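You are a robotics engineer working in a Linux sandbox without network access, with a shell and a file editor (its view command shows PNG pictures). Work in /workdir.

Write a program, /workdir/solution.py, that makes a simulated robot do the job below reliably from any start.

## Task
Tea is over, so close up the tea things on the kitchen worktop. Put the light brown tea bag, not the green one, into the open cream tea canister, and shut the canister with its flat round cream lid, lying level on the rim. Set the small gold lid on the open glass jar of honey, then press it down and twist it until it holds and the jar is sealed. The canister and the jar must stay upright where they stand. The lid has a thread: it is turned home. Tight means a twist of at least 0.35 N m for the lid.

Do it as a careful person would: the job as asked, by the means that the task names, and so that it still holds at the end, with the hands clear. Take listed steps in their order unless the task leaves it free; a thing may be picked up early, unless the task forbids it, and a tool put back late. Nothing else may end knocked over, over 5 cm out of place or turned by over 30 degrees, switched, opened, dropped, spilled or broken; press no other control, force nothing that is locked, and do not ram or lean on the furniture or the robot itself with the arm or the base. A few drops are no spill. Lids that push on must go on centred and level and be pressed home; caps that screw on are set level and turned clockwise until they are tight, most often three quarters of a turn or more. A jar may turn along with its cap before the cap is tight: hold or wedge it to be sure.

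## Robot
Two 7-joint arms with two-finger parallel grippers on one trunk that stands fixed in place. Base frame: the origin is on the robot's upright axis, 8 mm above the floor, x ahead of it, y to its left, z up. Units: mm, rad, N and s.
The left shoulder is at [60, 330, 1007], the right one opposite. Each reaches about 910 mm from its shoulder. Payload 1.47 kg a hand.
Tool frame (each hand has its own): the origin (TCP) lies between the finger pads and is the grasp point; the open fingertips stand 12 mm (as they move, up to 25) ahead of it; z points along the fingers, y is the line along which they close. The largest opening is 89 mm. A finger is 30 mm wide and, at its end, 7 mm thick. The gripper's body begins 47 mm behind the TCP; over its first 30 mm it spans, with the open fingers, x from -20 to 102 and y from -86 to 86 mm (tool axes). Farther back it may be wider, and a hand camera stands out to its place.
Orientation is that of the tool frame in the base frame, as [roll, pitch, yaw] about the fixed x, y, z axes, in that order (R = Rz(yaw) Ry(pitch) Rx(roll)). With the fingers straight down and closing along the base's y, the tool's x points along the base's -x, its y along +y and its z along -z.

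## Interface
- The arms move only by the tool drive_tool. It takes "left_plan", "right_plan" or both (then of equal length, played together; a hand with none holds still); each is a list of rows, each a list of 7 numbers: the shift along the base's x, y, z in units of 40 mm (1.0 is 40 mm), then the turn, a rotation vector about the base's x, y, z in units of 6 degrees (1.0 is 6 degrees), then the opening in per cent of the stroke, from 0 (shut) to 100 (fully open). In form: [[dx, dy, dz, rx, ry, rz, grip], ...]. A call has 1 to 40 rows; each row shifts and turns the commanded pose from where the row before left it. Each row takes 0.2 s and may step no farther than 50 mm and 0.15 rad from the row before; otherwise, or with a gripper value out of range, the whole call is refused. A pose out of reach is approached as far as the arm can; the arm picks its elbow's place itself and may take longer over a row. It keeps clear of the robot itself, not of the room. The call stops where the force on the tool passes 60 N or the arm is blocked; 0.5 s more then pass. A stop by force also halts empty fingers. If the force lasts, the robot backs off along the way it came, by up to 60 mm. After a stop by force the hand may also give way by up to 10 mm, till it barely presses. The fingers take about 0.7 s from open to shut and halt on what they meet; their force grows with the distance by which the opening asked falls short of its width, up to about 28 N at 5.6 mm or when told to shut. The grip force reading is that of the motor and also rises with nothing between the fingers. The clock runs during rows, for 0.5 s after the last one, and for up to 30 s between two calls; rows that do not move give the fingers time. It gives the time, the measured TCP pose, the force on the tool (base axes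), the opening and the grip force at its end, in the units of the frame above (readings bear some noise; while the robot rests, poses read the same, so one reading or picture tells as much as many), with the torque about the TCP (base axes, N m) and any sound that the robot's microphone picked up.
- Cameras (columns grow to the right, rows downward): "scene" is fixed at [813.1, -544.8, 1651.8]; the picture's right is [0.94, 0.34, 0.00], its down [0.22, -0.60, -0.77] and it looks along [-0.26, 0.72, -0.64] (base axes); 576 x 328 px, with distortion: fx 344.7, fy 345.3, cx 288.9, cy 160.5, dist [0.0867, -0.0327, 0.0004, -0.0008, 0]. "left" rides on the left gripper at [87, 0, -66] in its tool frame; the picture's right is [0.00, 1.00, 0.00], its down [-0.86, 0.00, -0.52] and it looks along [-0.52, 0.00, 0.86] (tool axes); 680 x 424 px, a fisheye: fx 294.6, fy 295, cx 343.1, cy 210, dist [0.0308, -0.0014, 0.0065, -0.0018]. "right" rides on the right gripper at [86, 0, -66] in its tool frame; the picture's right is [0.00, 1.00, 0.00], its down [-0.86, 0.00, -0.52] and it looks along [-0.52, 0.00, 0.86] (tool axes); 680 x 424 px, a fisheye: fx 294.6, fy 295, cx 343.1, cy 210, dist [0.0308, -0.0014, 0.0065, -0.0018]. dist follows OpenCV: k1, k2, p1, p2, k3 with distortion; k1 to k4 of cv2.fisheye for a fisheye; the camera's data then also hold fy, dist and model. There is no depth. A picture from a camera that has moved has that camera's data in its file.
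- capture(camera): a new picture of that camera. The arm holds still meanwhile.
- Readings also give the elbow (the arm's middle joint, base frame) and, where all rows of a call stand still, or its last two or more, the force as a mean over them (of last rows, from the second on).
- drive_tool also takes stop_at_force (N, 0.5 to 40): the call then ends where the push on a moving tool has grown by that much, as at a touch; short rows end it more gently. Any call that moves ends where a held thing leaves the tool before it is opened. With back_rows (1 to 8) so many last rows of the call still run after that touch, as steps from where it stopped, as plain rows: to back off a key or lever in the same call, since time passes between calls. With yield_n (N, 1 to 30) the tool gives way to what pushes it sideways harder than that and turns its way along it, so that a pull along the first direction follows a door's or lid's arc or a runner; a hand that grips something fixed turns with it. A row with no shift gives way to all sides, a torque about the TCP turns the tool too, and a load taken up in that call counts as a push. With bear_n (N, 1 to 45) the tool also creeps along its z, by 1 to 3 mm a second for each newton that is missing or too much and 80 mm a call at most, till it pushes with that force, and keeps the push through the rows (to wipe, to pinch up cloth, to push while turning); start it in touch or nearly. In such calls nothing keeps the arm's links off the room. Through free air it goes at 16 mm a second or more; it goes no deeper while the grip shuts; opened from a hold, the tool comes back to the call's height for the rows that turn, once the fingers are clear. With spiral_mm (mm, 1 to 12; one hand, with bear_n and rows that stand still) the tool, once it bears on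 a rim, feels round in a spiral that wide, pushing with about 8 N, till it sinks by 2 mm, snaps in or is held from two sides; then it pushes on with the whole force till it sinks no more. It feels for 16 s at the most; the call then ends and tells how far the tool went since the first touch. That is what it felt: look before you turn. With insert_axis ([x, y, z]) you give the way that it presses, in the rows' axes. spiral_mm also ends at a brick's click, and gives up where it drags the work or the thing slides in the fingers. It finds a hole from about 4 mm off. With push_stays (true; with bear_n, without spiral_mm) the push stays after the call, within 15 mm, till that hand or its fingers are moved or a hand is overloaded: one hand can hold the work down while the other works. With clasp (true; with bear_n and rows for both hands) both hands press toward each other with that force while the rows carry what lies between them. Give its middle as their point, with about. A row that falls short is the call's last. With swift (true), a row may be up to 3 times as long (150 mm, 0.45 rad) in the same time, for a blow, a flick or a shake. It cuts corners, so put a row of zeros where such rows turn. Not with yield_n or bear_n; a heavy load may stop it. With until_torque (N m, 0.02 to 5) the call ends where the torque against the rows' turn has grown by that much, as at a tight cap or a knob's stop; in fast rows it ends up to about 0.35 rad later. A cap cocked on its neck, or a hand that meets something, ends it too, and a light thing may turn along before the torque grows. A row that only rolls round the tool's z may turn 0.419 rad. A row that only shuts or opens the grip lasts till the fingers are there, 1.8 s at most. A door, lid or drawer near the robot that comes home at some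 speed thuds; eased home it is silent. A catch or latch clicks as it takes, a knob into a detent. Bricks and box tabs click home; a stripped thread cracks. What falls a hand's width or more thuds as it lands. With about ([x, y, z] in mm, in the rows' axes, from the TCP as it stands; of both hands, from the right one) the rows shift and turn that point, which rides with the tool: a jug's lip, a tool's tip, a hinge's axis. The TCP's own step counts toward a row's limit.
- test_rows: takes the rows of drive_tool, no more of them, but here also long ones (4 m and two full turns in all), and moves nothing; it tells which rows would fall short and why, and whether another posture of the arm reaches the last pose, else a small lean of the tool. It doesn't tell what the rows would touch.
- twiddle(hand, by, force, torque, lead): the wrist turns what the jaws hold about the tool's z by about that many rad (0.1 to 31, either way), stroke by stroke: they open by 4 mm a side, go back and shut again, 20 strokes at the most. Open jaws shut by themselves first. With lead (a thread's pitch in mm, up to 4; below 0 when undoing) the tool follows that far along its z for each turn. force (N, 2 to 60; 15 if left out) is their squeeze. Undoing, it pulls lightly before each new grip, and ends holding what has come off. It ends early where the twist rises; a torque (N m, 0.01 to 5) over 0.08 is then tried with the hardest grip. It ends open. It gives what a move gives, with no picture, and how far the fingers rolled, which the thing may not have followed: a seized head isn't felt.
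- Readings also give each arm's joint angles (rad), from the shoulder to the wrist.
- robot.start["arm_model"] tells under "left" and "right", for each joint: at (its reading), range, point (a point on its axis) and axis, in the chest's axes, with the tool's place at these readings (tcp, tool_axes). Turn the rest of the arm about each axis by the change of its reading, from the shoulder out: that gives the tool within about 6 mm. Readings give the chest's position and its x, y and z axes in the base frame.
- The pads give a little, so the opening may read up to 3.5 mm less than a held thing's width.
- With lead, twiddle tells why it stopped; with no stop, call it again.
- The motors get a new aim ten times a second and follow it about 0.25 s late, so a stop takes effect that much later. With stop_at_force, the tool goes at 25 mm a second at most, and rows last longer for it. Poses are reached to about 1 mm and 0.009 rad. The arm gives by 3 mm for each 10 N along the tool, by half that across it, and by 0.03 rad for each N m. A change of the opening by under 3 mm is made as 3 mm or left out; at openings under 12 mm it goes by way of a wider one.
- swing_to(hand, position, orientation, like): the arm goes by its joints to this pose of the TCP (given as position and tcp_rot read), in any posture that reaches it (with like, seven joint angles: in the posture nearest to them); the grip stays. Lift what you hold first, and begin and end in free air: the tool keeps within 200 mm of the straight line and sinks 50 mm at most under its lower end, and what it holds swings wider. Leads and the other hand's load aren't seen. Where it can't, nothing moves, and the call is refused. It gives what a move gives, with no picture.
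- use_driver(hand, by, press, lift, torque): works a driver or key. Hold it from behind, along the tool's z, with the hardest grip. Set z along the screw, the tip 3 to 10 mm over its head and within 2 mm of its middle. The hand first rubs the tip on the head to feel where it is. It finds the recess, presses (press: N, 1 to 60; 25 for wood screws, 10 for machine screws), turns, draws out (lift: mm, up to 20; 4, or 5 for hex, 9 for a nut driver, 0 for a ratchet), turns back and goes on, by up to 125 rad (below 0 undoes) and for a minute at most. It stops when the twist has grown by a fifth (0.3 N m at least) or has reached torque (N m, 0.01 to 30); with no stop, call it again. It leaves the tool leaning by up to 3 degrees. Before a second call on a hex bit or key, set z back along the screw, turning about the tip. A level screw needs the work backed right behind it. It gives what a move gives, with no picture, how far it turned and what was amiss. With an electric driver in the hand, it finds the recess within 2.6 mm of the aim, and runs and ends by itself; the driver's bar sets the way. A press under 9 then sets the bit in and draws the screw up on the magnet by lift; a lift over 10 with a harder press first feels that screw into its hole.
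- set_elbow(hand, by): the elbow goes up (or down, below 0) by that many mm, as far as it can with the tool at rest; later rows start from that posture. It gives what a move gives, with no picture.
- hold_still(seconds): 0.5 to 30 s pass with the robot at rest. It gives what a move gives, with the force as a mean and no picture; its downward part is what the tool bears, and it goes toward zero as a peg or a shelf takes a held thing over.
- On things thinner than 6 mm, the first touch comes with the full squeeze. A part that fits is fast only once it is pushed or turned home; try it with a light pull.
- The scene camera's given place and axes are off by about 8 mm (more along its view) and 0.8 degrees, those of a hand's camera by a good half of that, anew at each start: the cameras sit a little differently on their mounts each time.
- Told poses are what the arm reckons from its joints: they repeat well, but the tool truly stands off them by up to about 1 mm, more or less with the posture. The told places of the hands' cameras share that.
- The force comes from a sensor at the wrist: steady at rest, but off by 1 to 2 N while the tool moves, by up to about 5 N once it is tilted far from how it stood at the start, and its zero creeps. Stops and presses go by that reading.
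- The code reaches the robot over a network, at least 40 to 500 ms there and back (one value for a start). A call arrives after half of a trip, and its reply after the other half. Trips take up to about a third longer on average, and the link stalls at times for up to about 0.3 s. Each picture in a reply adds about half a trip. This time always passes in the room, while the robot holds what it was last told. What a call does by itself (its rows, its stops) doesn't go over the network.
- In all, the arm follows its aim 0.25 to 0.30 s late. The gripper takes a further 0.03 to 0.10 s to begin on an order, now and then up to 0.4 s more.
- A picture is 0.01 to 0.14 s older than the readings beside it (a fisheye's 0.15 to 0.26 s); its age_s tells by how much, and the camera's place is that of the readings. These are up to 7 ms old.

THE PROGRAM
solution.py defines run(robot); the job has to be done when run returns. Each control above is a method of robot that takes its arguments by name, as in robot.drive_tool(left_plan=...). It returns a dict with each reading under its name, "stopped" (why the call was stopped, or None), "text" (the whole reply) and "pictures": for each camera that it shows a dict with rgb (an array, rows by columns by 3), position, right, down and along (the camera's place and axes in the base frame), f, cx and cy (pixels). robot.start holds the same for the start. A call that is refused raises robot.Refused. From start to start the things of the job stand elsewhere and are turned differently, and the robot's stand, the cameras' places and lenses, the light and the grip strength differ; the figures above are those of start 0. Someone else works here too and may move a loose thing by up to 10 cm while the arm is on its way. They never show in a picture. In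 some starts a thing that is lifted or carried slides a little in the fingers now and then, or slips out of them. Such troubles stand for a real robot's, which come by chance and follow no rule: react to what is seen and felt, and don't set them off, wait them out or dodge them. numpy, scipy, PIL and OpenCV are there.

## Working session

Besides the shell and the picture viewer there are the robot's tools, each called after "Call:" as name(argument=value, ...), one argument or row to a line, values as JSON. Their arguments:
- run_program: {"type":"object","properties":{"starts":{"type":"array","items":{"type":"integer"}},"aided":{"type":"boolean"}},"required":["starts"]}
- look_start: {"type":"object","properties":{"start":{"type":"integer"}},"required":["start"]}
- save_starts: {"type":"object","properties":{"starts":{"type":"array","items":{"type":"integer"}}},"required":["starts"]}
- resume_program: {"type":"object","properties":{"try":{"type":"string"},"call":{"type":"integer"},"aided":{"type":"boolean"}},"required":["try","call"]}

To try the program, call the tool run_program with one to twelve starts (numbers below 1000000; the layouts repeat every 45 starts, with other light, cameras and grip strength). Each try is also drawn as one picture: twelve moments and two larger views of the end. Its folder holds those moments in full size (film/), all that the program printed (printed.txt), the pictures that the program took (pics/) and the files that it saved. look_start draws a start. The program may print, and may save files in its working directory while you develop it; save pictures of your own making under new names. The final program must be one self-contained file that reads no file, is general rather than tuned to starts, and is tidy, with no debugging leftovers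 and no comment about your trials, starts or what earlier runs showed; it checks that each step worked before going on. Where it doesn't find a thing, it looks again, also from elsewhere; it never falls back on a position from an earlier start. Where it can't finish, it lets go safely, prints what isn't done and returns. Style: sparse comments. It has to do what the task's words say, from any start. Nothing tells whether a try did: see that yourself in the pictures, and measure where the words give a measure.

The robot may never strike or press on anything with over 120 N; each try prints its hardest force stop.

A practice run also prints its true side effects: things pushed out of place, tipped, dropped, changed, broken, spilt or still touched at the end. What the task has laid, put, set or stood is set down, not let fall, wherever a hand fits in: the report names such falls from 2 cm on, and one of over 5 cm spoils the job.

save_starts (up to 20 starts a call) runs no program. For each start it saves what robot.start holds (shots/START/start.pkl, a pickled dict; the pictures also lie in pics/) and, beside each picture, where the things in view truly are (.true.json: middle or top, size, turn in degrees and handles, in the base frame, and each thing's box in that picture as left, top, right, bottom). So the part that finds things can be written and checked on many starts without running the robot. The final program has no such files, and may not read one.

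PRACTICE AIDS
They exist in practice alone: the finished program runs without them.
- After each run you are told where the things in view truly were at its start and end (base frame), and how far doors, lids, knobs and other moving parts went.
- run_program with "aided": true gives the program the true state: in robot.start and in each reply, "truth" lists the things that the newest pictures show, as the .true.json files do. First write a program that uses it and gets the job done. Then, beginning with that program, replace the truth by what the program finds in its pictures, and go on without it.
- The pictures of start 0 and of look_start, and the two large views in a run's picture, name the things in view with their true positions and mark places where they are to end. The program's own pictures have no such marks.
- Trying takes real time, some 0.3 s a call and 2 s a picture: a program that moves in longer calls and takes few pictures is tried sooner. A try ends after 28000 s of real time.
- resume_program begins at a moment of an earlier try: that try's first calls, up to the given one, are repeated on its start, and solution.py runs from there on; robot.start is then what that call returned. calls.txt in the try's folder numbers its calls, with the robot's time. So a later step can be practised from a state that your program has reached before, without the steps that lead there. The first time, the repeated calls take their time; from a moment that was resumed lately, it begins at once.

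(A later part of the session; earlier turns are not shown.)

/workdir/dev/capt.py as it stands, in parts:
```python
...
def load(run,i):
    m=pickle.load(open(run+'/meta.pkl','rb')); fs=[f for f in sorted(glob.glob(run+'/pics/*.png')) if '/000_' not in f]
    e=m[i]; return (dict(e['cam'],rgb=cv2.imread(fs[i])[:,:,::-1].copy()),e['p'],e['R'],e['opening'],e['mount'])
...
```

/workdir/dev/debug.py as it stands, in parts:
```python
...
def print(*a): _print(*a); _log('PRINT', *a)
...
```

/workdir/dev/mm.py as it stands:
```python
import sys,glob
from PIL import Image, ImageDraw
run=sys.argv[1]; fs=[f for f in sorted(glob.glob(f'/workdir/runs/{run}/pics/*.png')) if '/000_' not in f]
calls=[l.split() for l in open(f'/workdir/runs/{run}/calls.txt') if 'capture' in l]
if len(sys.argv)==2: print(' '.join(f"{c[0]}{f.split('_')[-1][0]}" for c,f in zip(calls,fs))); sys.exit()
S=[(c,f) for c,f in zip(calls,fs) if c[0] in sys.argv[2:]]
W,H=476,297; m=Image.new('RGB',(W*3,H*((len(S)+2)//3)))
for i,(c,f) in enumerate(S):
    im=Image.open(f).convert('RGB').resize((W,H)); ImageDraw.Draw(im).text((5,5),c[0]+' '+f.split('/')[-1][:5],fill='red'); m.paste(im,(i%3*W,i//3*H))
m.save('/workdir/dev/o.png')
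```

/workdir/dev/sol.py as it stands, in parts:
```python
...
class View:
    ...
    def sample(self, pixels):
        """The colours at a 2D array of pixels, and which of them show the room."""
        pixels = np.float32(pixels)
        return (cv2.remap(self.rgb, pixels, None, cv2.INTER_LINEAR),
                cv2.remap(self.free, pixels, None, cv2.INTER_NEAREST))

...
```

```bash
python3 -c "
import glob,random
used={int(r.split('start')[1]) for r in glob.glob('/workdir/runs/*_start*')}
rec=[int(r.split('start')[1])%45 for k in ('124','150') for r in glob.glob(f'/workdir/runs/{k}_start*')]
print(sorted(rec))
random.seed(151)
L=[l for l in range(45) if l not in rec]; random.shuffle(L); L+=random.sample(sorted(set(rec)),24-len(L)) if len(L)<24 else []
S=[45*random.randint(11200,22000)+l for l in L]; print(L); print(S[:12]); print(S[12:24], [s in used for s in S].count(True))
"
```

```text
[0, 0, 1, 1, 1, 2, 2, 4, 7, 13, 16, 19, 19, 26, 27, 28, 28, 33, 34, 35, 36, 37, 37, 38]
[14, 20, 25, 17, 30, 3, 24, 10, 6, 9, 42, 43, 12, 5, 41, 23, 22, 8, 29, 32, 15, 18, 11, 40, 31, 44, 21, 39]
[633299, 636230, 753325, 812762, 549615, 753573, 887334, 831430, 579651, 715869, 726477, 629548]
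[891372, 876740, 921056, 849263, 665932, 607013, 580394, 754907, 874635, 932373, 883406, 974650] 0
```

Call:
run_program(
  starts=[633299,636230,753325,812762,549615,753573,887334,831430,579651,715869,726477,629548],
)

```text
start 633299: the program ran to its end; ended at 529 s after 273 calls; force stops 0; side effects: none; picture: runs/153_start633299/film.png
truly, at the start (base frame, mm): breakfast tea bag middle [673.0, 191.0, 909.0], turned 3.0 degrees; tea canister middle [802.0, 217.0, 973.0], turned 3.0 degrees; tea canister lid middle [696.0, 342.0, 918.0], turned 3.0 degrees; clover honey jar middle [722.0, -78.0, 962.0], turned -71.0 degrees
truly, at the end (base frame, mm): tea canister middle [808.0, 215.0, 973.0], turned 3.0 degrees; tea canister lid middle [809.0, 215.0, 1045.0], turned -7.0 degrees; clover honey jar middle [719.0, -80.0, 962.0], turned -70.0 degrees; lid middle [719.0, -80.0, 1014.0], turned 108.0 degrees; small glass board middle [729.0, 284.0, 903.0], turned 3.0 degrees; large glass board middle [754.0, -206.0, 903.0], turned 3.0 degrees
truly, parts that move: kettle lid turns from 0 (shut) to 82 (open) degrees: -0 at the start, -0 to -0 on the way, -0 at the end; cutlery unit right drawer slides from 0 (shut) to 417 (open) mm: 0 at the start, 0 to 0 on the way, 0 at the end; cutlery unit left drawer slides from 0 (shut) to 417 (open) mm: 0 at the start, 0 to 0 on the way, 0 at the end
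Done. The gold lid took a twist of 0.57 N m.

start 636230: the program ran to its end; ended at 486 s after 296 calls; force stops 0; side effects: none; picture: runs/153_start636230/film.png
truly, at the start (base frame, mm): breakfast tea bag middle [633.0, 57.0, 926.0], turned -6.0 degrees; tea canister middle [765.0, 64.0, 990.0], turned -6.0 degrees; tea canister lid middle [678.0, 203.0, 935.0], turned -6.0 degrees; clover honey jar middle [584.0, -185.0, 979.0], turned -139.0 degrees
truly, at the end (base frame, mm): tea canister middle [770.0, 61.0, 990.0], turned -7.0 degrees; tea canister lid middle [771.0, 61.0, 1062.0], turned -56.0 degrees; clover honey jar middle [584.0, -183.0, 979.0], turned -140.0 degrees; lid middle [584.0, -183.0, 1031.0], turned 102.0 degrees; large glass board middle [653.0, -347.0, 920.0], turned -6.0 degrees; small glass board middle [703.0, 140.0, 920.0], turned -6.0 degrees
truly, parts that move: kettle lid turns from 0 (shut) to 82 (open) degrees: -0 at the start, -0 to -0 on the way, -0 at the end; cutlery unit right drawer slides from 0 (shut) to 417 (open) mm: 0 at the start, 0 to 0 on the way, 0 at the end
Done. The gold lid took a twist of 0.61 N m.

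start 753325: the program ran to its end; ended at 463 s after 271 calls; force stops 0; side effects: none; picture: runs/153_start753325/film.png
truly, at the start (base frame, mm): breakfast tea bag middle [695.0, 104.0, 920.0], turned -3.0 degrees; tea canister middle [826.0, 118.0, 984.0], turned -3.0 degrees; tea canister lid middle [732.0, 252.0, 929.0], turned -3.0 degrees; clover honey jar middle [646.0, -119.0, 973.0], turned -84.0 degrees
truly, at the end (base frame, mm): tea canister middle [833.0, 115.0, 984.0], turned -3.0 degrees; tea canister lid middle [833.0, 115.0, 1056.0], turned -10.0 degrees; clover honey jar middle [644.0, -122.0, 973.0], turned -94.0 degrees; lid middle [644.0, -122.0, 1025.0], turned 98.0 degrees; large glass board middle [736.0, -298.0, 914.0], turned -3.0 degrees; small glass board middle [759.0, 191.0, 914.0], turned -3.0 degrees
truly, parts that move: kettle lid turns from 0 (shut) to 82 (open) degrees: -0 at the start, -0 to -0 on the way, -0 at the end; cutlery unit right drawer slides from 0 (shut) to 417 (open) mm: 0 at the start, 0 to 0 on the way, 0 at the end; cutlery unit left drawer slides from 0 (shut) to 417 (open) mm: 0 at the start, 0 to 0 on the way, 0 at the end
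Done. The gold lid took a twist of 0.71 N m.

start 812762: the program ran to its end; ended at 459 s after 264 calls; force stops 0; side effects: none; picture: runs/153_start812762/film.png
truly, at the start (base frame, mm): breakfast tea bag middle [673.0, 247.0, 927.0], turned 3.0 degrees; tea canister middle [802.0, 274.0, 991.0], turned 3.0 degrees; tea canister lid middle [696.0, 399.0, 936.0], turned 3.0 degrees; clover honey jar middle [651.0, -131.0, 980.0], turned -62.0 degrees
truly, at the end (base frame, mm): tea canister middle [809.0, 274.0, 991.0], turned 3.0 degrees; tea canister lid middle [809.0, 274.0, 1063.0], turned -8.0 degrees; clover honey jar middle [648.0, -132.0, 980.0], turned -63.0 degrees; lid middle [648.0, -132.0, 1032.0], turned 29.0 degrees; small glass board middle [729.0, 340.0, 921.0], turned 3.0 degrees; large glass board middle [753.0, -149.0, 921.0], turned 3.0 degrees
truly, parts that move: kettle lid turns from 0 (shut) to 82 (open) degrees: -0 at the start, -0 to -0 on the way, -0 at the end; cutlery unit right drawer slides from 0 (shut) to 417 (open) mm: 0 at the start, 0 to 0 on the way, 0 at the end; cutlery unit left drawer slides from 0 (shut) to 417 (open) mm: 0 at the start, 0 to 0 on the way, 0 at the end
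Done. The gold lid took a twist of 0.56 N m.

start 549615: the program ran to its end; ended at 493 s after 285 calls; force stops 0; side effects: none; picture: runs/153_start549615/film.png
truly, at the start (base frame, mm): breakfast tea bag middle [680.0, 115.0, 909.0], turned -7.0 degrees; tea canister middle [812.0, 119.0, 973.0], turned -7.0 degrees; tea canister lid middle [727.0, 260.0, 918.0], turned -7.0 degrees; clover honey jar middle [781.0, -200.0, 962.0], turned -61.0 degrees
truly, at the end (base frame, mm): tea canister middle [816.0, 117.0, 973.0], turned -6.0 degrees; tea canister lid middle [816.0, 117.0, 1045.0], turned -16.0 degrees; clover honey jar middle [777.0, -200.0, 962.0], turned -61.0 degrees; lid middle [777.0, -200.0, 1014.0], turned 93.0 degrees; large glass board middle [693.0, -290.0, 903.0], turned -7.0 degrees; small glass board middle [751.0, 196.0, 903.0], turned -6.0 degrees
truly, parts that move: kettle lid turns from 0 (shut) to 82 (open) degrees: -0 at the start, -0 to -0 on the way, -0 at the end; cutlery unit right drawer slides from 0 (shut) to 417 (open) mm: 0 at the start, 0 to 0 on the way, 0 at the end; cutlery unit left drawer slides from 0 (shut) to 417 (open) mm: 0 at the start, 0 to 0 on the way, 0 at the end
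Done. The gold lid took a twist of 0.71 N m.

start 753573: the program ran to its end; ended at 611 s after 287 calls; force stops 0; side effects: none; picture: runs/153_start753573/film.png
truly, at the start (base frame, mm): breakfast tea bag middle [701.0, 197.0, 917.0], turned -1.0 degrees; tea canister middle [831.0, 215.0, 981.0], turned -1.0 degrees; tea canister lid middle [733.0, 347.0, 927.0], turned -1.0 degrees; clover honey jar middle [649.0, -53.0, 970.0], turned 82.0 degrees
truly, at the end (base frame, mm): tea canister middle [838.0, 216.0, 981.0], turned -1.0 degrees; tea canister lid middle [838.0, 216.0, 1054.0], turned -11.0 degrees; clover honey jar middle [648.0, -51.0, 970.0], turned 81.0 degrees; lid middle [648.0, -51.0, 1023.0], turned 104.0 degrees; small glass board middle [762.0, 286.0, 911.0], turned -1.0 degrees; large glass board middle [755.0, -203.0, 911.0], turned -1.0 degrees
truly, parts that move: kettle lid turns from 0 (shut) to 82 (open) degrees: -0 at the start, -0 to -0 on the way, -0 at the end; cutlery unit right drawer slides from 0 (shut) to 417 (open) mm: 0 at the start, 0 to 0 on the way, 0 at the end; kettle switch turns from 0 (shut) to 14 (open) degrees: -0 at the start, -0 to -0 on the way, -0 at the end; cutlery unit left drawer slides from 0 (shut) to 417 (open) mm: 0 at the start, 0 to 0 on the way, 0 at the end
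Done. The gold lid took a twist of 0.69 N m.

start 887334: the program ran to its end; ended at 485 s after 280 calls; force stops 0; side effects: none; picture: runs/153_start887334/film.png
truly, at the start (base frame, mm): breakfast tea bag middle [715.0, 214.0, 912.0], turned 7.0 degrees; tea canister middle [842.0, 249.0, 976.0], turned 7.0 degrees; tea canister lid middle [728.0, 366.0, 921.0], turned 7.0 degrees; clover honey jar middle [824.0, -81.0, 965.0], turned -32.0 degrees
truly, at the end (base frame, mm): tea canister middle [847.0, 247.0, 976.0], turned 6.0 degrees; tea canister lid middle [847.0, 247.0, 1048.0], turned -3.0 degrees; clover honey jar middle [820.0, -81.0, 965.0], turned -33.0 degrees; small glass board middle [765.0, 310.0, 906.0], turned 7.0 degrees; lid middle [820.0, -81.0, 1017.0], turned 105.0 degrees
truly, parts that move: kettle lid turns from 0 (shut) to 82 (open) degrees: -0 at the start, -0 to -0 on the way, -0 at the end; cutlery unit right drawer slides from 0 (shut) to 417 (open) mm: 0 at the start, 0 to 0 on the way, 0 at the end
Done. The gold lid took a twist of 0.55 N m.

start 831430: the program ran to its end; ended at 506 s after 282 calls; force stops 0; side effects: none; picture: runs/153_start831430/film.png
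truly, at the start (base frame, mm): breakfast tea bag middle [672.0, 112.0, 924.0], turned -5.0 degrees; tea canister middle [804.0, 120.0, 988.0], turned -5.0 degrees; tea canister lid middle [716.0, 259.0, 933.0], turned -5.0 degrees; clover honey jar middle [723.0, -118.0, 977.0], turned -72.0 degrees
truly, at the end (base frame, mm): tea canister middle [811.0, 118.0, 988.0], turned -5.0 degrees; tea canister lid middle [811.0, 118.0, 1060.0], turned -15.0 degrees; clover honey jar middle [722.0, -116.0, 977.0], turned -72.0 degrees; lid middle [722.0, -116.0, 1029.0], turned 103.0 degrees; large glass board middle [696.0, -292.0, 918.0], turned -5.0 degrees; small glass board middle [741.0, 196.0, 918.0], turned -5.0 degrees
truly, parts that move: kettle lid turns from 0 (shut) to 82 (open) degrees: -0 at the start, -0 to -0 on the way, -0 at the end; cutlery unit right drawer slides from 0 (shut) to 417 (open) mm: 0 at the start, 0 to 0 on the way, 0 at the end; cutlery unit left drawer slides from 0 (shut) to 417 (open) mm: 0 at the start, 0 to 0 on the way, 0 at the end
Done. The gold lid took a twist of 0.72 N m.

start 579651: the program ran to its end; ended at 508 s after 309 calls; force stops 0; side effects: none; picture: runs/153_start579651/film.png
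truly, at the start (base frame, mm): breakfast tea bag middle [644.0, 131.0, 928.0], turned 4.0 degrees; tea canister middle [772.0, 160.0, 992.0], turned 4.0 degrees; tea canister lid middle [663.0, 283.0, 937.0], turned 4.0 degrees; clover honey jar middle [660.0, -177.0, 981.0], turned -32.0 degrees
truly, at the end (base frame, mm): tea canister middle [778.0, 160.0, 992.0], turned 4.0 degrees; tea canister lid middle [778.0, 160.0, 1064.0], turned -5.0 degrees; clover honey jar middle [659.0, -177.0, 981.0], turned -33.0 degrees; lid middle [659.0, -177.0, 1033.0], turned 109.0 degrees; small glass board middle [698.0, 225.0, 922.0], turned 4.0 degrees; large glass board middle [733.0, -264.0, 922.0], turned 4.0 degrees; kettle lid middle [946.0, 389.0, 1134.0], turned to -0.0 degrees (shut 0.0, open 82.0)
truly, parts that move: kettle lid turns from 0 (shut) to 82 (open) degrees: -0 at the start, -0 to -0 on the way, -0 at the end; cutlery unit right drawer slides from 0 (shut) to 417 (open) mm: 0 at the start, 0 to 0 on the way, 0 at the end; cutlery unit left drawer slides from 0 (shut) to 417 (open) mm: 0 at the start, 0 to 0 on the way, 0 at the end
Done. The gold lid took a twist of 0.72 N m.

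start 715869: the program ran to its end; ended at 500 s after 271 calls; force stops 0; side effects: none; picture: runs/153_start715869/film.png
truly, at the start (base frame, mm): breakfast tea bag middle [664.0, 177.0, 912.0], turned 2.0 degrees; tea canister middle [793.0, 202.0, 976.0], turned 2.0 degrees; tea canister lid middle [688.0, 328.0, 921.0], turned 2.0 degrees; clover honey jar middle [732.0, -47.0, 965.0], turned -59.0 degrees
truly, at the end (base frame, mm): tea canister middle [799.0, 201.0, 976.0], turned 2.0 degrees; tea canister lid middle [799.0, 201.0, 1048.0], turned -8.0 degrees; clover honey jar middle [730.0, -47.0, 965.0], turned -60.0 degrees; small glass board middle [722.0, 270.0, 906.0], turned 2.0 degrees; large glass board middle [739.0, -220.0, 906.0], turned 2.0 degrees; lid middle [730.0, -47.0, 1017.0], turned 105.0 degrees
truly, parts that move: kettle lid turns from 0 (shut) to 82 (open) degrees: -0 at the start, -0 to -0 on the way, -0 at the end; cutlery unit right drawer slides from 0 (shut) to 417 (open) mm: 0 at the start, 0 to 0 on the way, 0 at the end
Done. The gold lid took a twist of 0.68 N m.

start 726477: the program ran to its end; ended at 506 s after 292 calls; force stops 0; side effects: none; picture: runs/153_start726477/film.png
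truly, at the start (base frame, mm): breakfast tea bag middle [676.0, 303.0, 923.0], turned 7.0 degrees; tea canister middle [802.0, 339.0, 987.0], turned 7.0 degrees; tea canister lid middle [687.0, 456.0, 933.0], turned 7.0 degrees; clover honey jar middle [686.0, 50.0, 976.0], turned -137.0 degrees
truly, at the end (base frame, mm): tea canister middle [811.0, 341.0, 987.0], turned 7.0 degrees; tea canister lid middle [811.0, 341.0, 1060.0], turned -8.0 degrees; clover honey jar middle [684.0, 49.0, 976.0], turned -138.0 degrees; small glass board middle [724.0, 400.0, 917.0], turned 7.0 degrees; lid middle [684.0, 49.0, 1029.0], turned 108.0 degrees
truly, parts that move: kettle lid turns from 0 (shut) to 82 (open) degrees: -0 at the start, -0 to -0 on the way, -0 at the end; cutlery unit right drawer slides from 0 (shut) to 417 (open) mm: 0 at the start, 0 to 0 on the way, 0 at the end; cutlery unit left drawer slides from 0 (shut) to 417 (open) mm: 0 at the start, 0 to 0 on the way, 0 at the end
Done. The gold lid took a twist of 0.67 N m.

start 629548: the program ran to its end; ended at 576 s after 282 calls; force stops 0; side effects: none; picture: runs/153_start629548/film.png
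truly, at the start (base frame, mm): breakfast tea bag middle [687.0, 133.0, 925.0], turned -1.0 degrees; tea canister middle [817.0, 151.0, 989.0], turned -1.0 degrees; tea canister lid middle [719.0, 283.0, 934.0], turned -1.0 degrees; clover honey jar middle [658.0, -157.0, 978.0], turned -92.0 degrees
truly, at the end (base frame, mm): tea canister middle [822.0, 150.0, 989.0], turned -1.0 degrees; tea canister lid middle [822.0, 150.0, 1061.0], turned -10.0 degrees; clover honey jar middle [658.0, -154.0, 978.0], turned -95.0 degrees; lid middle [658.0, -154.0, 1030.0], turned 103.0 degrees; large glass board middle [742.0, -268.0, 919.0], turned -1.0 degrees; small glass board middle [749.0, 222.0, 919.0], turned -1.0 degrees
truly, parts that move: kettle lid turns from 0 (shut) to 82 (open) degrees: -0 at the start, -0 to -0 on the way, -0 at the end; cutlery unit right drawer slides from 0 (shut) to 417 (open) mm: 0 at the start, 0 to 0 on the way, 0 at the end
Done. The gold lid took a twist of 0.73 N m.
```

```bash
cd /workdir/dev; cat chk.py; sed -n 45,62p ../runs/153_start633299/calls.txt | cut -c1-140
```

```text
import glob,json,cv2,numpy as np
C={40006:(715,-470),41117:(812,251),42228:(796,82),43339:(768,131),44440:(826,118),45551:(816,175),46662:(802,339),47773:(766,121),48884:(802,217),49995:(808,300),51106:(849,231),52219:(731,201)}
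ims=[]
def add(f,s):
    im=cv2.resize(cv2.imread(f)[90:330,223:463],(200,200)); cv2.putText(im,str(s),(2,14),0,.5,(255,0,0),1); ims.append(im)
for s,c in C.items():
    fs=[f for f in sorted(glob.glob(f'/workdir/runs/104_start{s}/pics/*.png')) if '/000_' not in f]; last=None
    for f in fs:
        j=json.load(open(f[:-3]+'json'))
        if abs(j['right'][2])>.5: break
        if np.hypot(*(np.array(j['position'][:2])-c))<45 and j['along'][2]<-.95: last=f
    add(last,s)
for s in 51106,46662: add(sorted(glob.glob(f'/workdir/runs/104_start{s}/pics/*.png'))[-1],s)
cv2.imwrite('o.png',np.vstack([np.hstack(ims[:7]),np.hstack(ims[7:])]))
45 80.6 s drive_tool
46 80.9 s capture
47 83.3 s drive_tool
48 83.6 s capture
49 85.5 s drive_tool
50 85.8 s capture
51 87.3 s drive_tool
52 87.8 s capture
53 91.5 s drive_tool
54 94.1 s drive_tool
55 94.4 s capture
56 97.0 s drive_tool
57 98.3 s drive_tool
58 99.5 s drive_tool
59 99.8 s capture
60 102.5 s drive_tool
61 104.2 s drive_tool
62 106.4 s drive_tool
```

```bash
cd /workdir/dev; cat > chk2.py <<'E'
import glob,json,cv2,numpy as np,sys
def sheet(run,C):
  ims=[]
  for s,c in C.items():
    fs=[f for f in sorted(glob.glob(f'/workdir/runs/{run}_start{s}/pics/*.png')) if '/000_' not in f]; last=None
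    for f in fs:
        j=json.load(open(f[:-3]+'json'))
        if abs(j['right'][2])>.5: break
        if np.hypot(*(np.array(j['position'][:2])-c))<45 and j['along'][2]<-.95: last=f
    im=cv2.resize(cv2.imread(last)[100:320,233:453],(200,200)); im=np.uint8(255*(im/255)**.7); cv2.putText(im,str(s),(2,14),0,.5,(255,0,0),1); ims.append(im)
  while len(ims)%7: ims.append(ims[0]*0)
  cv2.imwrite('o.png',np.vstack([np.hstack(ims[i:i+7]) for i in range(0,len(ims),7)]))
if __name__=='__main__':
  sheet('15[23]',{331380:(808,300),633299:(802,217),636230:(765,64),753325:(826,118),812762:(802,274),549615:(812,119),753573:(831,215),887334:(842,249),831430:(804,120),579651:(772,160),715869:(793,202),726477:(802,339),629548:(817,151)})
E
python3 chk2.py
```

```text
(no output)
```

View /workdir/dev/o.png

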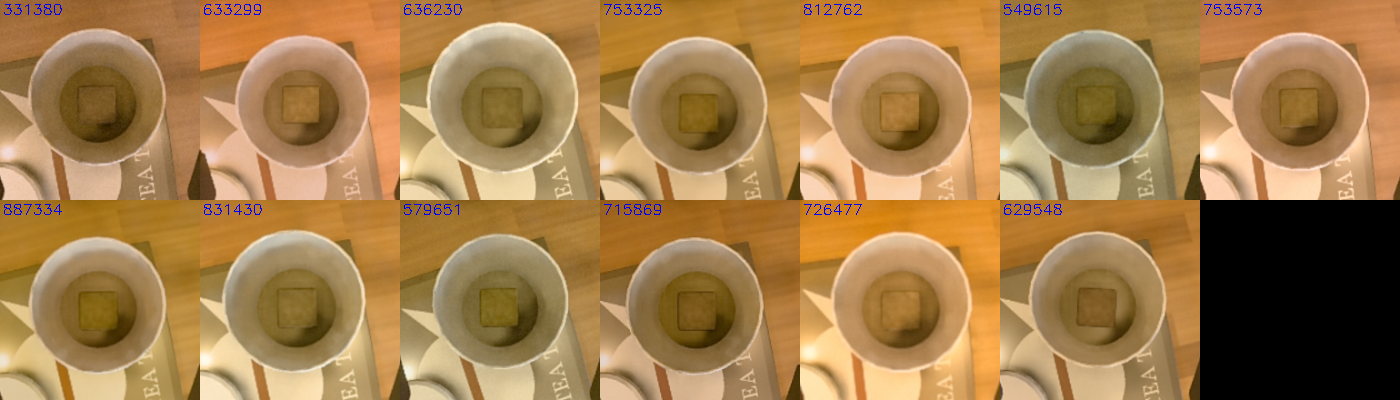

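View /workdir/runs/153_start636230/film.png

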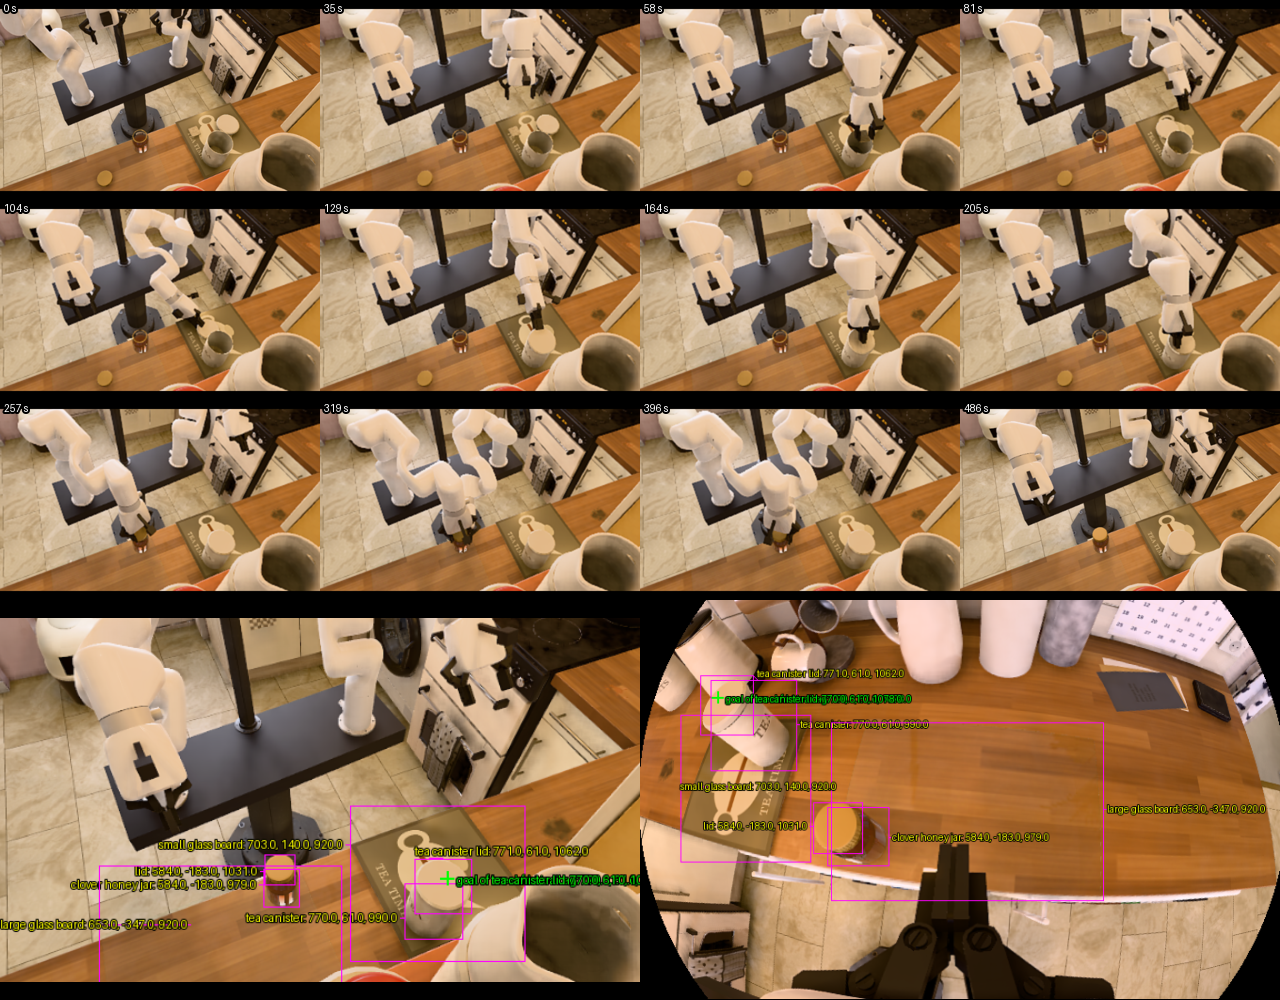

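Call:
run_program(
  starts=[891372,876740,675046,921056,849263,665932,720127,607013,580394,754907,874635,932373],
)

```text
start 891372: the program ran to its end; ended at 559 s after 281 calls; force stops 0; side effects: none; picture: runs/154_start891372/film.png
truly, at the start (base frame, mm): breakfast tea bag middle [720.0, 162.0, 919.0], turned 0.0 degrees; tea canister middle [850.0, 182.0, 983.0], turned 0.0 degrees; tea canister lid middle [750.0, 312.0, 928.0], turned 0.0 degrees; clover honey jar middle [748.0, -89.0, 972.0], turned -78.0 degrees
truly, at the end (base frame, mm): tea canister middle [855.0, 179.0, 983.0], turned 0.0 degrees; tea canister lid middle [855.0, 179.0, 1055.0], turned -9.0 degrees; clover honey jar middle [744.0, -90.0, 972.0], turned -79.0 degrees; lid middle [744.0, -90.0, 1024.0], turned 99.0 degrees; small glass board middle [780.0, 252.0, 913.0], turned 0.0 degrees; large glass board middle [779.0, -238.0, 913.0], turned 0.0 degrees
truly, parts that move: kettle lid turns from 0 (shut) to 82 (open) degrees: -0 at the start, -0 to -0 on the way, -0 at the end; cutlery unit right drawer slides from 0 (shut) to 417 (open) mm: 0 at the start, 0 to 0 on the way, 0 at the end; cutlery unit left drawer slides from 0 (shut) to 417 (open) mm: 0 at the start, 0 to 0 on the way, 0 at the end
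Done. The gold lid took a twist of 0.69 N m.

start 876740: the program ran to its end; ended at 458 s after 285 calls; force stops 0; side effects: none; picture: runs/154_start876740/film.png
truly, at the start (base frame, mm): breakfast tea bag middle [735.0, 125.0, 916.0], turned -5.0 degrees; tea canister middle [866.0, 132.0, 980.0], turned -5.0 degrees; tea canister lid middle [779.0, 271.0, 926.0], turned -5.0 degrees; clover honey jar middle [761.0, -197.0, 969.0], turned -45.0 degrees
truly, at the end (base frame, mm): tea canister middle [871.0, 132.0, 980.0], turned -6.0 degrees; tea canister lid middle [871.0, 132.0, 1053.0], turned -15.0 degrees; clover honey jar middle [757.0, -200.0, 969.0], turned -53.0 degrees; lid middle [757.0, -200.0, 1022.0], turned 78.0 degrees; large glass board middle [757.0, -279.0, 910.0], turned -5.0 degrees; small glass board middle [803.0, 208.0, 910.0], turned -5.0 degrees
truly, parts that move: kettle lid turns from 0 (shut) to 82 (open) degrees: -0 at the start, -0 to -0 on the way, -0 at the end; cutlery unit right drawer slides from 0 (shut) to 417 (open) mm: 0 at the start, 0 to 0 on the way, 0 at the end; cutlery unit left drawer slides from 0 (shut) to 417 (open) mm: 0 at the start, 0 to 0 on the way, 0 at the end
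Done. The gold lid took a twist of 0.63 N m.

start 675046: the program ran to its end; ended at 577 s after 340 calls; force stops 0; side effects: none; picture: runs/154_start675046/film.png
truly, at the start (base frame, mm): breakfast tea bag middle [615.0, -384.0, 914.0], turned -50.0 degrees; tea canister middle [715.0, -470.0, 978.0], turned -50.0 degrees; tea canister lid middle [750.0, -310.0, 924.0], turned -50.0 degrees; clover honey jar middle [504.0, -610.0, 967.0], turned 160.0 degrees
truly, at the end (base frame, mm): breakfast tea bag middle [719.0, -470.0, 918.0], turned -102.0 degrees; tea canister middle [721.0, -471.0, 978.0], turned -51.0 degrees; tea canister lid middle [721.0, -471.0, 1051.0], turned -63.0 degrees; clover honey jar middle [502.0, -603.0, 967.0], turned 150.0 degrees; lid middle [502.0, -603.0, 1020.0], turned 46.0 degrees; small glass board middle [723.0, -372.0, 908.0], turned -50.0 degrees; brown mug middle [776.0, -649.0, 1180.0], turned -120.0 degrees
truly, parts that move: front right ring knob turns from 0 (shut) to 165 (open) degrees: 0 at the start, 0 to 0 on the way, 0 at the end; back right ring knob turns from 0 (shut) to 165 (open) degrees: 0 at the start, 0 to 0 on the way, 0 at the end; top oven dial turns from 0 (shut) to 200 (open) degrees: 0 at the start, 0 to 0 on the way, 0 at the end; kettle lid turns from 0 (shut) to 82 (open) degrees: -0 at the start, -0 to -0 on the way, -0 at the end; cutlery unit right drawer slides from 0 (shut) to 417 (open) mm: 0 at the start, 0 to 0 on the way, 0 at the end; kettle switch turns from 0 (shut) to 14 (open) degrees: -0 at the start, -0 to -0 on the way, -0 at the end; cutlery unit left drawer slides from 0 (shut) to 417 (open) mm: 0 at the start, 0 to 0 on the way, 0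 at the end
Done. The gold lid took a twist of 0.39 N m.

start 921056: the program ran to its end; ended at 695 s after 375 calls; force stops 0; side effects: none; picture: runs/154_start921056/film.png
truly, at the start (base frame, mm): breakfast tea bag middle [742.0, 140.0, 919.0], turned -6.0 degrees; tea canister middle [874.0, 146.0, 983.0], turned -6.0 degrees; tea canister lid middle [789.0, 286.0, 929.0], turned -6.0 degrees; clover honey jar middle [711.0, -143.0, 972.0], turned -126.0 degrees
truly, at the end (base frame, mm): tea canister middle [898.0, 133.0, 983.0], turned -9.0 degrees; tea canister lid middle [898.0, 133.0, 1056.0], turned -3.0 degrees; clover honey jar middle [708.0, -144.0, 972.0], turned -131.0 degrees; lid middle [708.0, -144.0, 1025.0], turned 94.0 degrees; large glass board middle [758.0, -264.0, 913.0], turned -6.0 degrees; small glass board middle [812.0, 223.0, 913.0], turned -6.0 degrees
truly, parts that move: kettle lid turns from 0 (shut) to 82 (open) degrees: -0 at the start, -0 to -0 on the way, -0 at the end; cutlery unit right drawer slides from 0 (shut) to 417 (open) mm: 0 at the start, 0 to 0 on the way, 0 at the end; cutlery unit left drawer slides from 0 (shut) to 417 (open) mm: 0 at the start, 0 to 0 on the way, 0 at the end
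Done. The gold lid took a twist of 0.61 N m.

start 849263: the program ran to its end; ended at 534 s after 312 calls; force stops 0; side effects: none; picture: runs/154_start849263/film.png
truly, at the start (base frame, mm): breakfast tea bag middle [678.0, 266.0, 909.0], turned 6.0 degrees; tea canister middle [805.0, 300.0, 973.0], turned 6.0 degrees; tea canister lid middle [692.0, 418.0, 918.0], turned 6.0 degrees; clover honey jar middle [834.0, -41.0, 962.0], turned -38.0 degrees
truly, at the end (base frame, mm): tea canister middle [810.0, 299.0, 973.0], turned 6.0 degrees; tea canister lid middle [810.0, 299.0, 1045.0], turned -3.0 degrees; clover honey jar middle [829.0, -43.0, 962.0], turned -41.0 degrees; small glass board middle [728.0, 362.0, 903.0], turned 6.0 degrees
truly, parts that move: kettle lid turns from 0 (shut) to 82 (open) degrees: -0 at the start, -0 to -0 on the way, -0 at the end; cutlery unit right drawer slides from 0 (shut) to 417 (open) mm: 0 at the start, 0 to 0 on the way, 0 at the end; cutlery unit left drawer slides from 0 (shut) to 417 (open) mm: 0 at the start, 0 to 0 on the way, 0 at the end
Done. The gold lid took a twist of 0.73 N m.

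start 665932: the program ran to its end; ended at 506 s after 270 calls; force stops 0; side effects: none; picture: runs/154_start665932/film.png
truly, at the start (base frame, mm): breakfast tea bag middle [709.0, 185.0, 918.0], turned -4.0 degrees; tea canister middle [840.0, 197.0, 982.0], turned -4.0 degrees; tea canister lid middle [749.0, 333.0, 927.0], turned -4.0 degrees; clover honey jar middle [724.0, -139.0, 971.0], turned -65.0 degrees
truly, at the end (base frame, mm): tea canister middle [844.0, 197.0, 982.0], turned -4.0 degrees; tea canister lid middle [844.0, 197.0, 1054.0], turned -14.0 degrees; clover honey jar middle [720.0, -141.0, 971.0], turned -67.0 degrees; lid middle [720.0, -141.0, 1023.0], turned 71.0 degrees; large glass board middle [744.0, -218.0, 912.0], turned -4.0 degrees; small glass board middle [775.0, 271.0, 912.0], turned -4.0 degrees
truly, parts that move: kettle lid turns from 0 (shut) to 82 (open) degrees: -0 at the start, -0 to -0 on the way, -0 at the end; cutlery unit right drawer slides from 0 (shut) to 417 (open) mm: 0 at the start, 0 to 0 on the way, 0 at the end; cutlery unit left drawer slides from 0 (shut) to 417 (open) mm: 0 at the start, 0 to 0 on the way, 0 at the end
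Done. The gold lid took a twist of 0.65 N m.

start 720127: the program ran to its end; ended at 736 s after 478 calls; force stops 1, the hardest at 102 N; side effects: s clover honey jar was pushed out of place; picture: runs/154_start720127/film.png
truly, at the start (base frame, mm): breakfast tea bag middle [577.0, -369.0, 919.0], turned -47.0 degrees; tea canister middle [681.0, -450.0, 983.0], turned -47.0 degrees; tea canister lid middle [708.0, -288.0, 928.0], turned -47.0 degrees; clover honey jar middle [496.0, -667.0, 972.0], turned -79.0 degrees
truly, at the end (base frame, mm): breakfast tea bag middle [676.0, -452.0, 923.0], turned -9.0 degrees; tea canister middle [678.0, -452.0, 983.0], turned -45.0 degrees; tea canister lid middle [678.0, -452.0, 1055.0], turned -100.0 degrees; clover honey jar middle [614.0, -659.0, 967.0], turned -143.0 degrees; small glass board middle [673.0, -350.0, 913.0], turned -45.0 degrees; brown mug middle [751.0, -626.0, 1185.0], turned -117.0 degrees; lid middle [614.0, -659.0, 1020.0], turned 1.0 degrees; white mug middle [771.0, -605.0, 995.0], turned -142.0 degrees
truly, parts that move: front right ring knob turns from 0 (shut) to 165 (open) degrees: 0 at the start, 0 to 0 on the way, 0 at the end; top oven dial turns from 0 (shut) to 200 (open) degrees: 0 at the start, 0 to 0 on the way, 0 at the end; kettle lid turns from 0 (shut) to 82 (open) degrees: -0 at the start, -0 to -0 on the way, -0 at the end; cutlery unit right drawer slides from 0 (shut) to 417 (open) mm: 0 at the start, 0 to 0 on the way, 0 at the end; kettle switch turns from 0 (shut) to 14 (open) degrees: -0 at the start, -0 to -0 on the way, -0 at the end
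Trouble: the jaws missed the cream lid
Done. The gold lid took a twist of 0.39 N m.

start 607013: the program ran to its end; ended at 480 s after 273 calls; force stops 0; side effects: none; picture: runs/154_start607013/film.png
truly, at the start (base frame, mm): breakfast tea bag middle [685.0, 237.0, 910.0], turned 5.0 degrees; tea canister middle [813.0, 268.0, 974.0], turned 5.0 degrees; tea canister lid middle [702.0, 389.0, 920.0], turned 5.0 degrees; clover honey jar middle [772.0, -65.0, 963.0], turned -85.0 degrees
truly, at the end (base frame, mm): tea canister middle [820.0, 267.0, 974.0], turned 4.0 degrees; tea canister lid middle [820.0, 267.0, 1047.0], turned -6.0 degrees; clover honey jar middle [767.0, -66.0, 963.0], turned -85.0 degrees; small glass board middle [737.0, 332.0, 904.0], turned 5.0 degrees; lid middle [767.0, -66.0, 1016.0], turned 105.0 degrees; large glass board middle [780.0, -156.0, 904.0], turned 5.0 degrees
truly, parts that move: kettle lid turns from 0 (shut) to 82 (open) degrees: -0 at the start, -0 to -0 on the way, -0 at the end; cutlery unit right drawer slides from 0 (shut) to 417 (open) mm: 0 at the start, 0 to 0 on the way, 0 at the end
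Done. The gold lid took a twist of 0.82 N m.

start 580394: the program ran to its end; ended at 465 s after 287 calls; force stops 0; side effects: none; picture: runs/154_start580394/film.png
truly, at the start (base frame, mm): breakfast tea bag middle [662.0, 125.0, 917.0], turned -2.0 degrees; tea canister middle [793.0, 139.0, 981.0], turned -2.0 degrees; tea canister lid middle [699.0, 273.0, 926.0], turned -2.0 degrees; clover honey jar middle [725.0, -200.0, 970.0], turned -53.0 degrees
truly, at the end (base frame, mm): tea canister middle [801.0, 137.0, 981.0], turned -2.0 degrees; tea canister lid middle [801.0, 137.0, 1053.0], turned -11.0 degrees; clover honey jar middle [720.0, -200.0, 970.0], turned -53.0 degrees; lid middle [720.0, -200.0, 1022.0], turned 94.0 degrees; large glass board middle [706.0, -276.0, 911.0], turned -2.0 degrees; small glass board middle [727.0, 212.0, 911.0], turned -3.0 degrees
truly, parts that move: kettle lid turns from 0 (shut) to 82 (open) degrees: -0 at the start, -0 to -0 on the way, -0 at the end; cutlery unit right drawer slides from 0 (shut) to 417 (open) mm: 0 at the start, 0 to 0 on the way, 0 at the end; cutlery unit left drawer slides from 0 (shut) to 417 (open) mm: 0 at the start, 0 to 0 on the way, 0 at the end
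Done. The gold lid took a twist of 0.69 N m.

start 754907: the program ran to its end; ended at 567 s after 320 calls; force stops 0; side effects: none; picture: runs/154_start754907/film.png
truly, at the start (base frame, mm): breakfast tea bag middle [683.0, 225.0, 924.0], turned 3.0 degrees; tea canister middle [812.0, 251.0, 988.0], turned 3.0 degrees; tea canister lid middle [706.0, 376.0, 934.0], turned 3.0 degrees; clover honey jar middle [678.0, -95.0, 977.0], turned -146.0 degrees
truly, at the end (base frame, mm): tea canister middle [818.0, 249.0, 988.0], turned 3.0 degrees; tea canister lid middle [818.0, 248.0, 1061.0], turned -7.0 degrees; clover honey jar middle [676.0, -95.0, 977.0], turned -147.0 degrees; lid middle [676.0, -95.0, 1030.0], turned 73.0 degrees; small glass board middle [739.0, 317.0, 918.0], turned 3.0 degrees; large glass board middle [763.0, -172.0, 918.0], turned 3.0 degrees
truly, parts that move: kettle lid turns from 0 (shut) to 82 (open) degrees: -0 at the start, -0 to -0 on the way, -0 at the end; cutlery unit right drawer slides from 0 (shut) to 417 (open) mm: 0 at the start, 0 to 0 on the way, 0 at the end; cutlery unit left drawer slides from 0 (shut) to 417 (open) mm: 0 at the start, 0 to 0 on the way, 0 at the end
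Trouble: the gold lid sits badly in the fingers
Done. The gold lid took a twist of 0.79 N m.

start 874635: the program ran to its end; ended at 484 s after 273 calls; force stops 0; side effects: none; picture: runs/154_start874635/film.png
truly, at the start (base frame, mm): breakfast tea bag middle [712.0, 151.0, 911.0], turned 2.0 degrees; tea canister middle [841.0, 175.0, 975.0], turned 2.0 degrees; tea canister lid middle [737.0, 302.0, 920.0], turned 2.0 degrees; clover honey jar middle [761.0, -162.0, 964.0], turned -56.0 degrees
truly, at the end (base frame, mm): tea canister middle [850.0, 173.0, 975.0], turned 2.0 degrees; tea canister lid middle [850.0, 173.0, 1047.0], turned -7.0 degrees; clover honey jar middle [759.0, -162.0, 964.0], turned -56.0 degrees; lid middle [759.0, -162.0, 1016.0], turned 75.0 degrees; small glass board middle [770.0, 243.0, 905.0], turned 2.0 degrees; large glass board middle [785.0, -247.0, 905.0], turned 2.0 degrees
truly, parts that move: kettle lid turns from 0 (shut) to 82 (open) degrees: -0 at the start, -0 to -0 on the way, -0 at the end; cutlery unit right drawer slides from 0 (shut) to 417 (open) mm: 0 at the start, 0 to 0 on the way, 0 at the end; kettle switch turns from 0 (shut) to 14 (open) degrees: -0 at the start, -0 to -0 on the way, -0 at the end
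Done. The gold lid took a twist of 0.81 N m.

start 932373: the program ran to its end; ended at 503 s after 295 calls; force stops 0; side effects: none; picture: runs/154_start932373/film.png
truly, at the start (base frame, mm): breakfast tea bag middle [665.0, 73.0, 910.0], turned -5.0 degrees; tea canister middle [796.0, 82.0, 974.0], turned -5.0 degrees; tea canister lid middle [707.0, 220.0, 920.0], turned -5.0 degrees; clover honey jar middle [688.0, -251.0, 963.0], turned 122.0 degrees
truly, at the end (base frame, mm): tea canister middle [804.0, 78.0, 974.0], turned -5.0 degrees; tea canister lid middle [804.0, 78.0, 1047.0], turned -15.0 degrees; clover honey jar middle [685.0, -252.0, 963.0], turned 123.0 degrees; lid middle [685.0, -252.0, 1016.0], turned 74.0 degrees; large glass board middle [692.0, -331.0, 904.0], turned -5.0 degrees; small glass board middle [733.0, 157.0, 904.0], turned -5.0 degrees
truly, parts that move: kettle lid turns from 0 (shut) to 82 (open) degrees: -0 at the start, -0 to -0 on the way, -0 at the end; cutlery unit right drawer slides from 0 (shut) to 417 (open) mm: 0 at the start, 0 to 0 on the way, 0 at the end; cutlery unit left drawer slides from 0 (shut) to 417 (open) mm: 0 at the start, 0 to 0 on the way, 0 at the end
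Done. The gold lid took a twist of 0.60 N m.
```

```bash
cd /workdir/dev; python3 mm.py 154_start720127; grep -v 'drive_tool$\|capture$' ../runs/154_start720127/calls.txt | cut -c1-200; cat x3.py
```

```text
3l 5l 7l 10r 12r 14r 17r 20r 22r 24r 26r 29r 34r 43r 51r 53r 55r 57r 60r 64r 75r 77r 79r 81r 83r 85r 87r 89r 92r 97r 104r 106r 108r 110r 112r 118r 133r 135r 161r 163r 165r 167r 169r 171r 173r 176r 178r 181r 185r 194r 210r 212r 216r 292r 294r 298r 320r 322r 324r 326r 330r 344r 346r 350r 362r 364r 368r 387r 389r 393r 426r 428r 432r 455r 457r 459r 461r
1 3.9 s swing_to
8 13.6 s swing_to
15 28.3 s swing_to
18 32.1 s swing_to
73 106.6 s swing_to
174 254.5 s swing_to

_rel = lambda: (_T['lid']['yaw'] - _T[_N[JAR]]['yaw']) % 360
_W, _R0 = [], [0]
_d1, _w1 = Arm.drive, Job.wring
def _d2(self, *a, **k):
    r = _d1(self, *a, **k)
    if k.get('step') == 2 and k.get('rest') == 2:
        _W.append(0)
        if len(_W) in (7, 17):
            self.shot(); _W[-1] = '%d/%d' % ((_R0[0] - _rel()) % 360, _T[_N[JAR]]['tilt'])
    return r
def _w2(self, arm, jar, offset):
    _W.clear(); a = (_R0[0] - _rel()) % 360; r = _w1(self, arm, jar, offset)
    _print(' w%s' % offset, '%d:' % a, *[w for w in _W if w], 'n%d %.2f' % (len(_W), r), end=';'); return r
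Arm.drive, Job.wring = _d2, _w2
def _run(robot):
    job = Job(robot)
    job.find_things()
    if job.accomplish(job.set_on_gold_lid, job.gold_lid_is_on):
        _R0[0], p0 = _rel(), _true(JAR)
        if ONE: Job.plan_hold = lambda *a: None
        print(job.accomplish(job.tighten_gold_lid, lambda: job.gold_lid_is_on() and job.twist >= TIGHT), 'turn', (_R0[0] - _rel()) % 360, 'moved %.0f' % apart(p0, _true(JAR)))
    job.let_go()
ONE = True
```

View /workdir/runs/154_start720127/film.png

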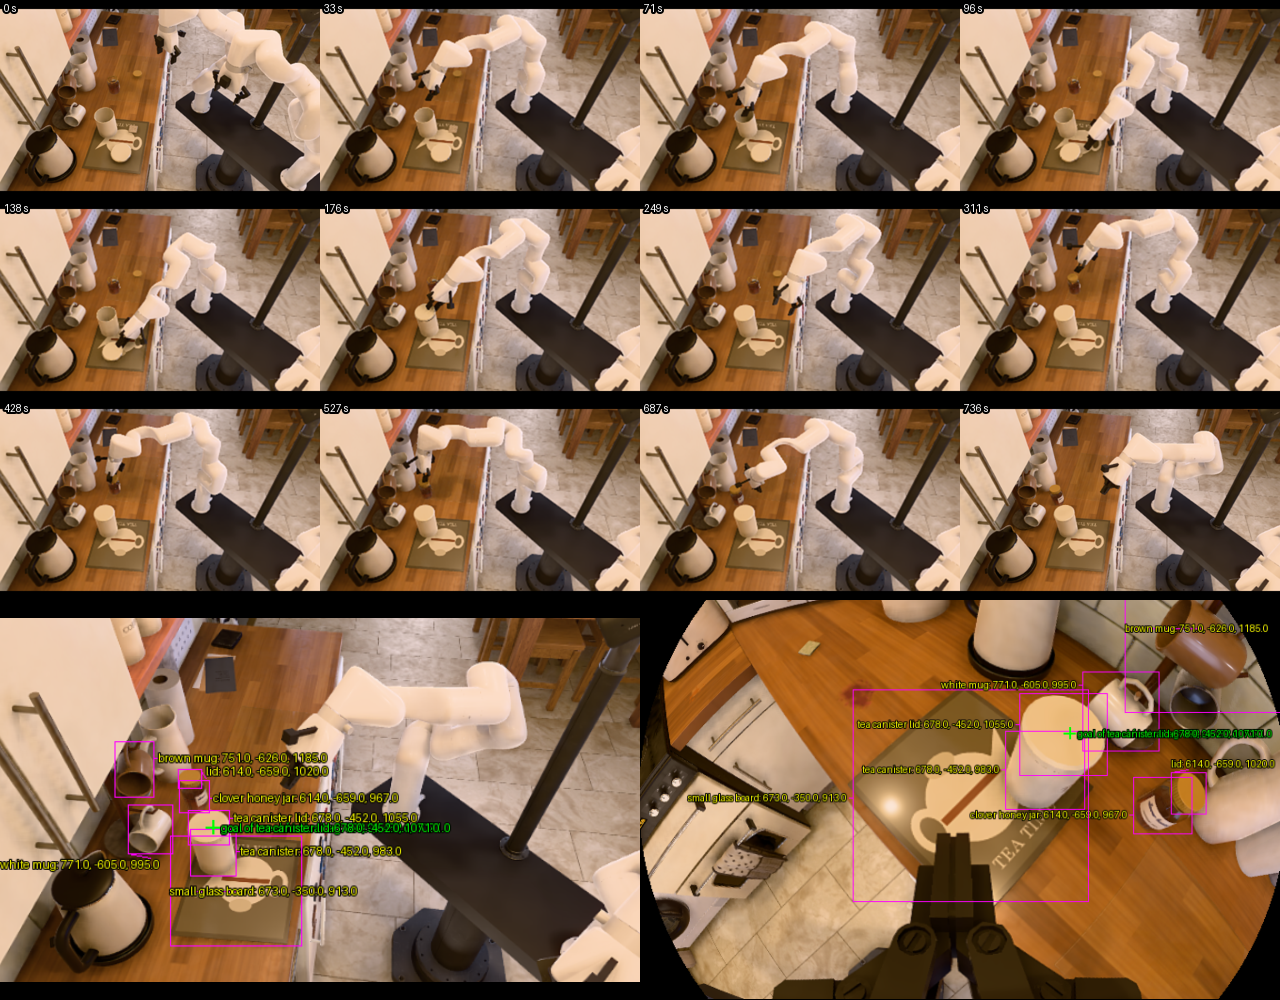

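Call:
save_starts(
  starts=[720127],
)

```text
shots/720127: start.pkl, pics/000_scene.true.json, pics/000_right.true.json, pics/000_left.true.json
```

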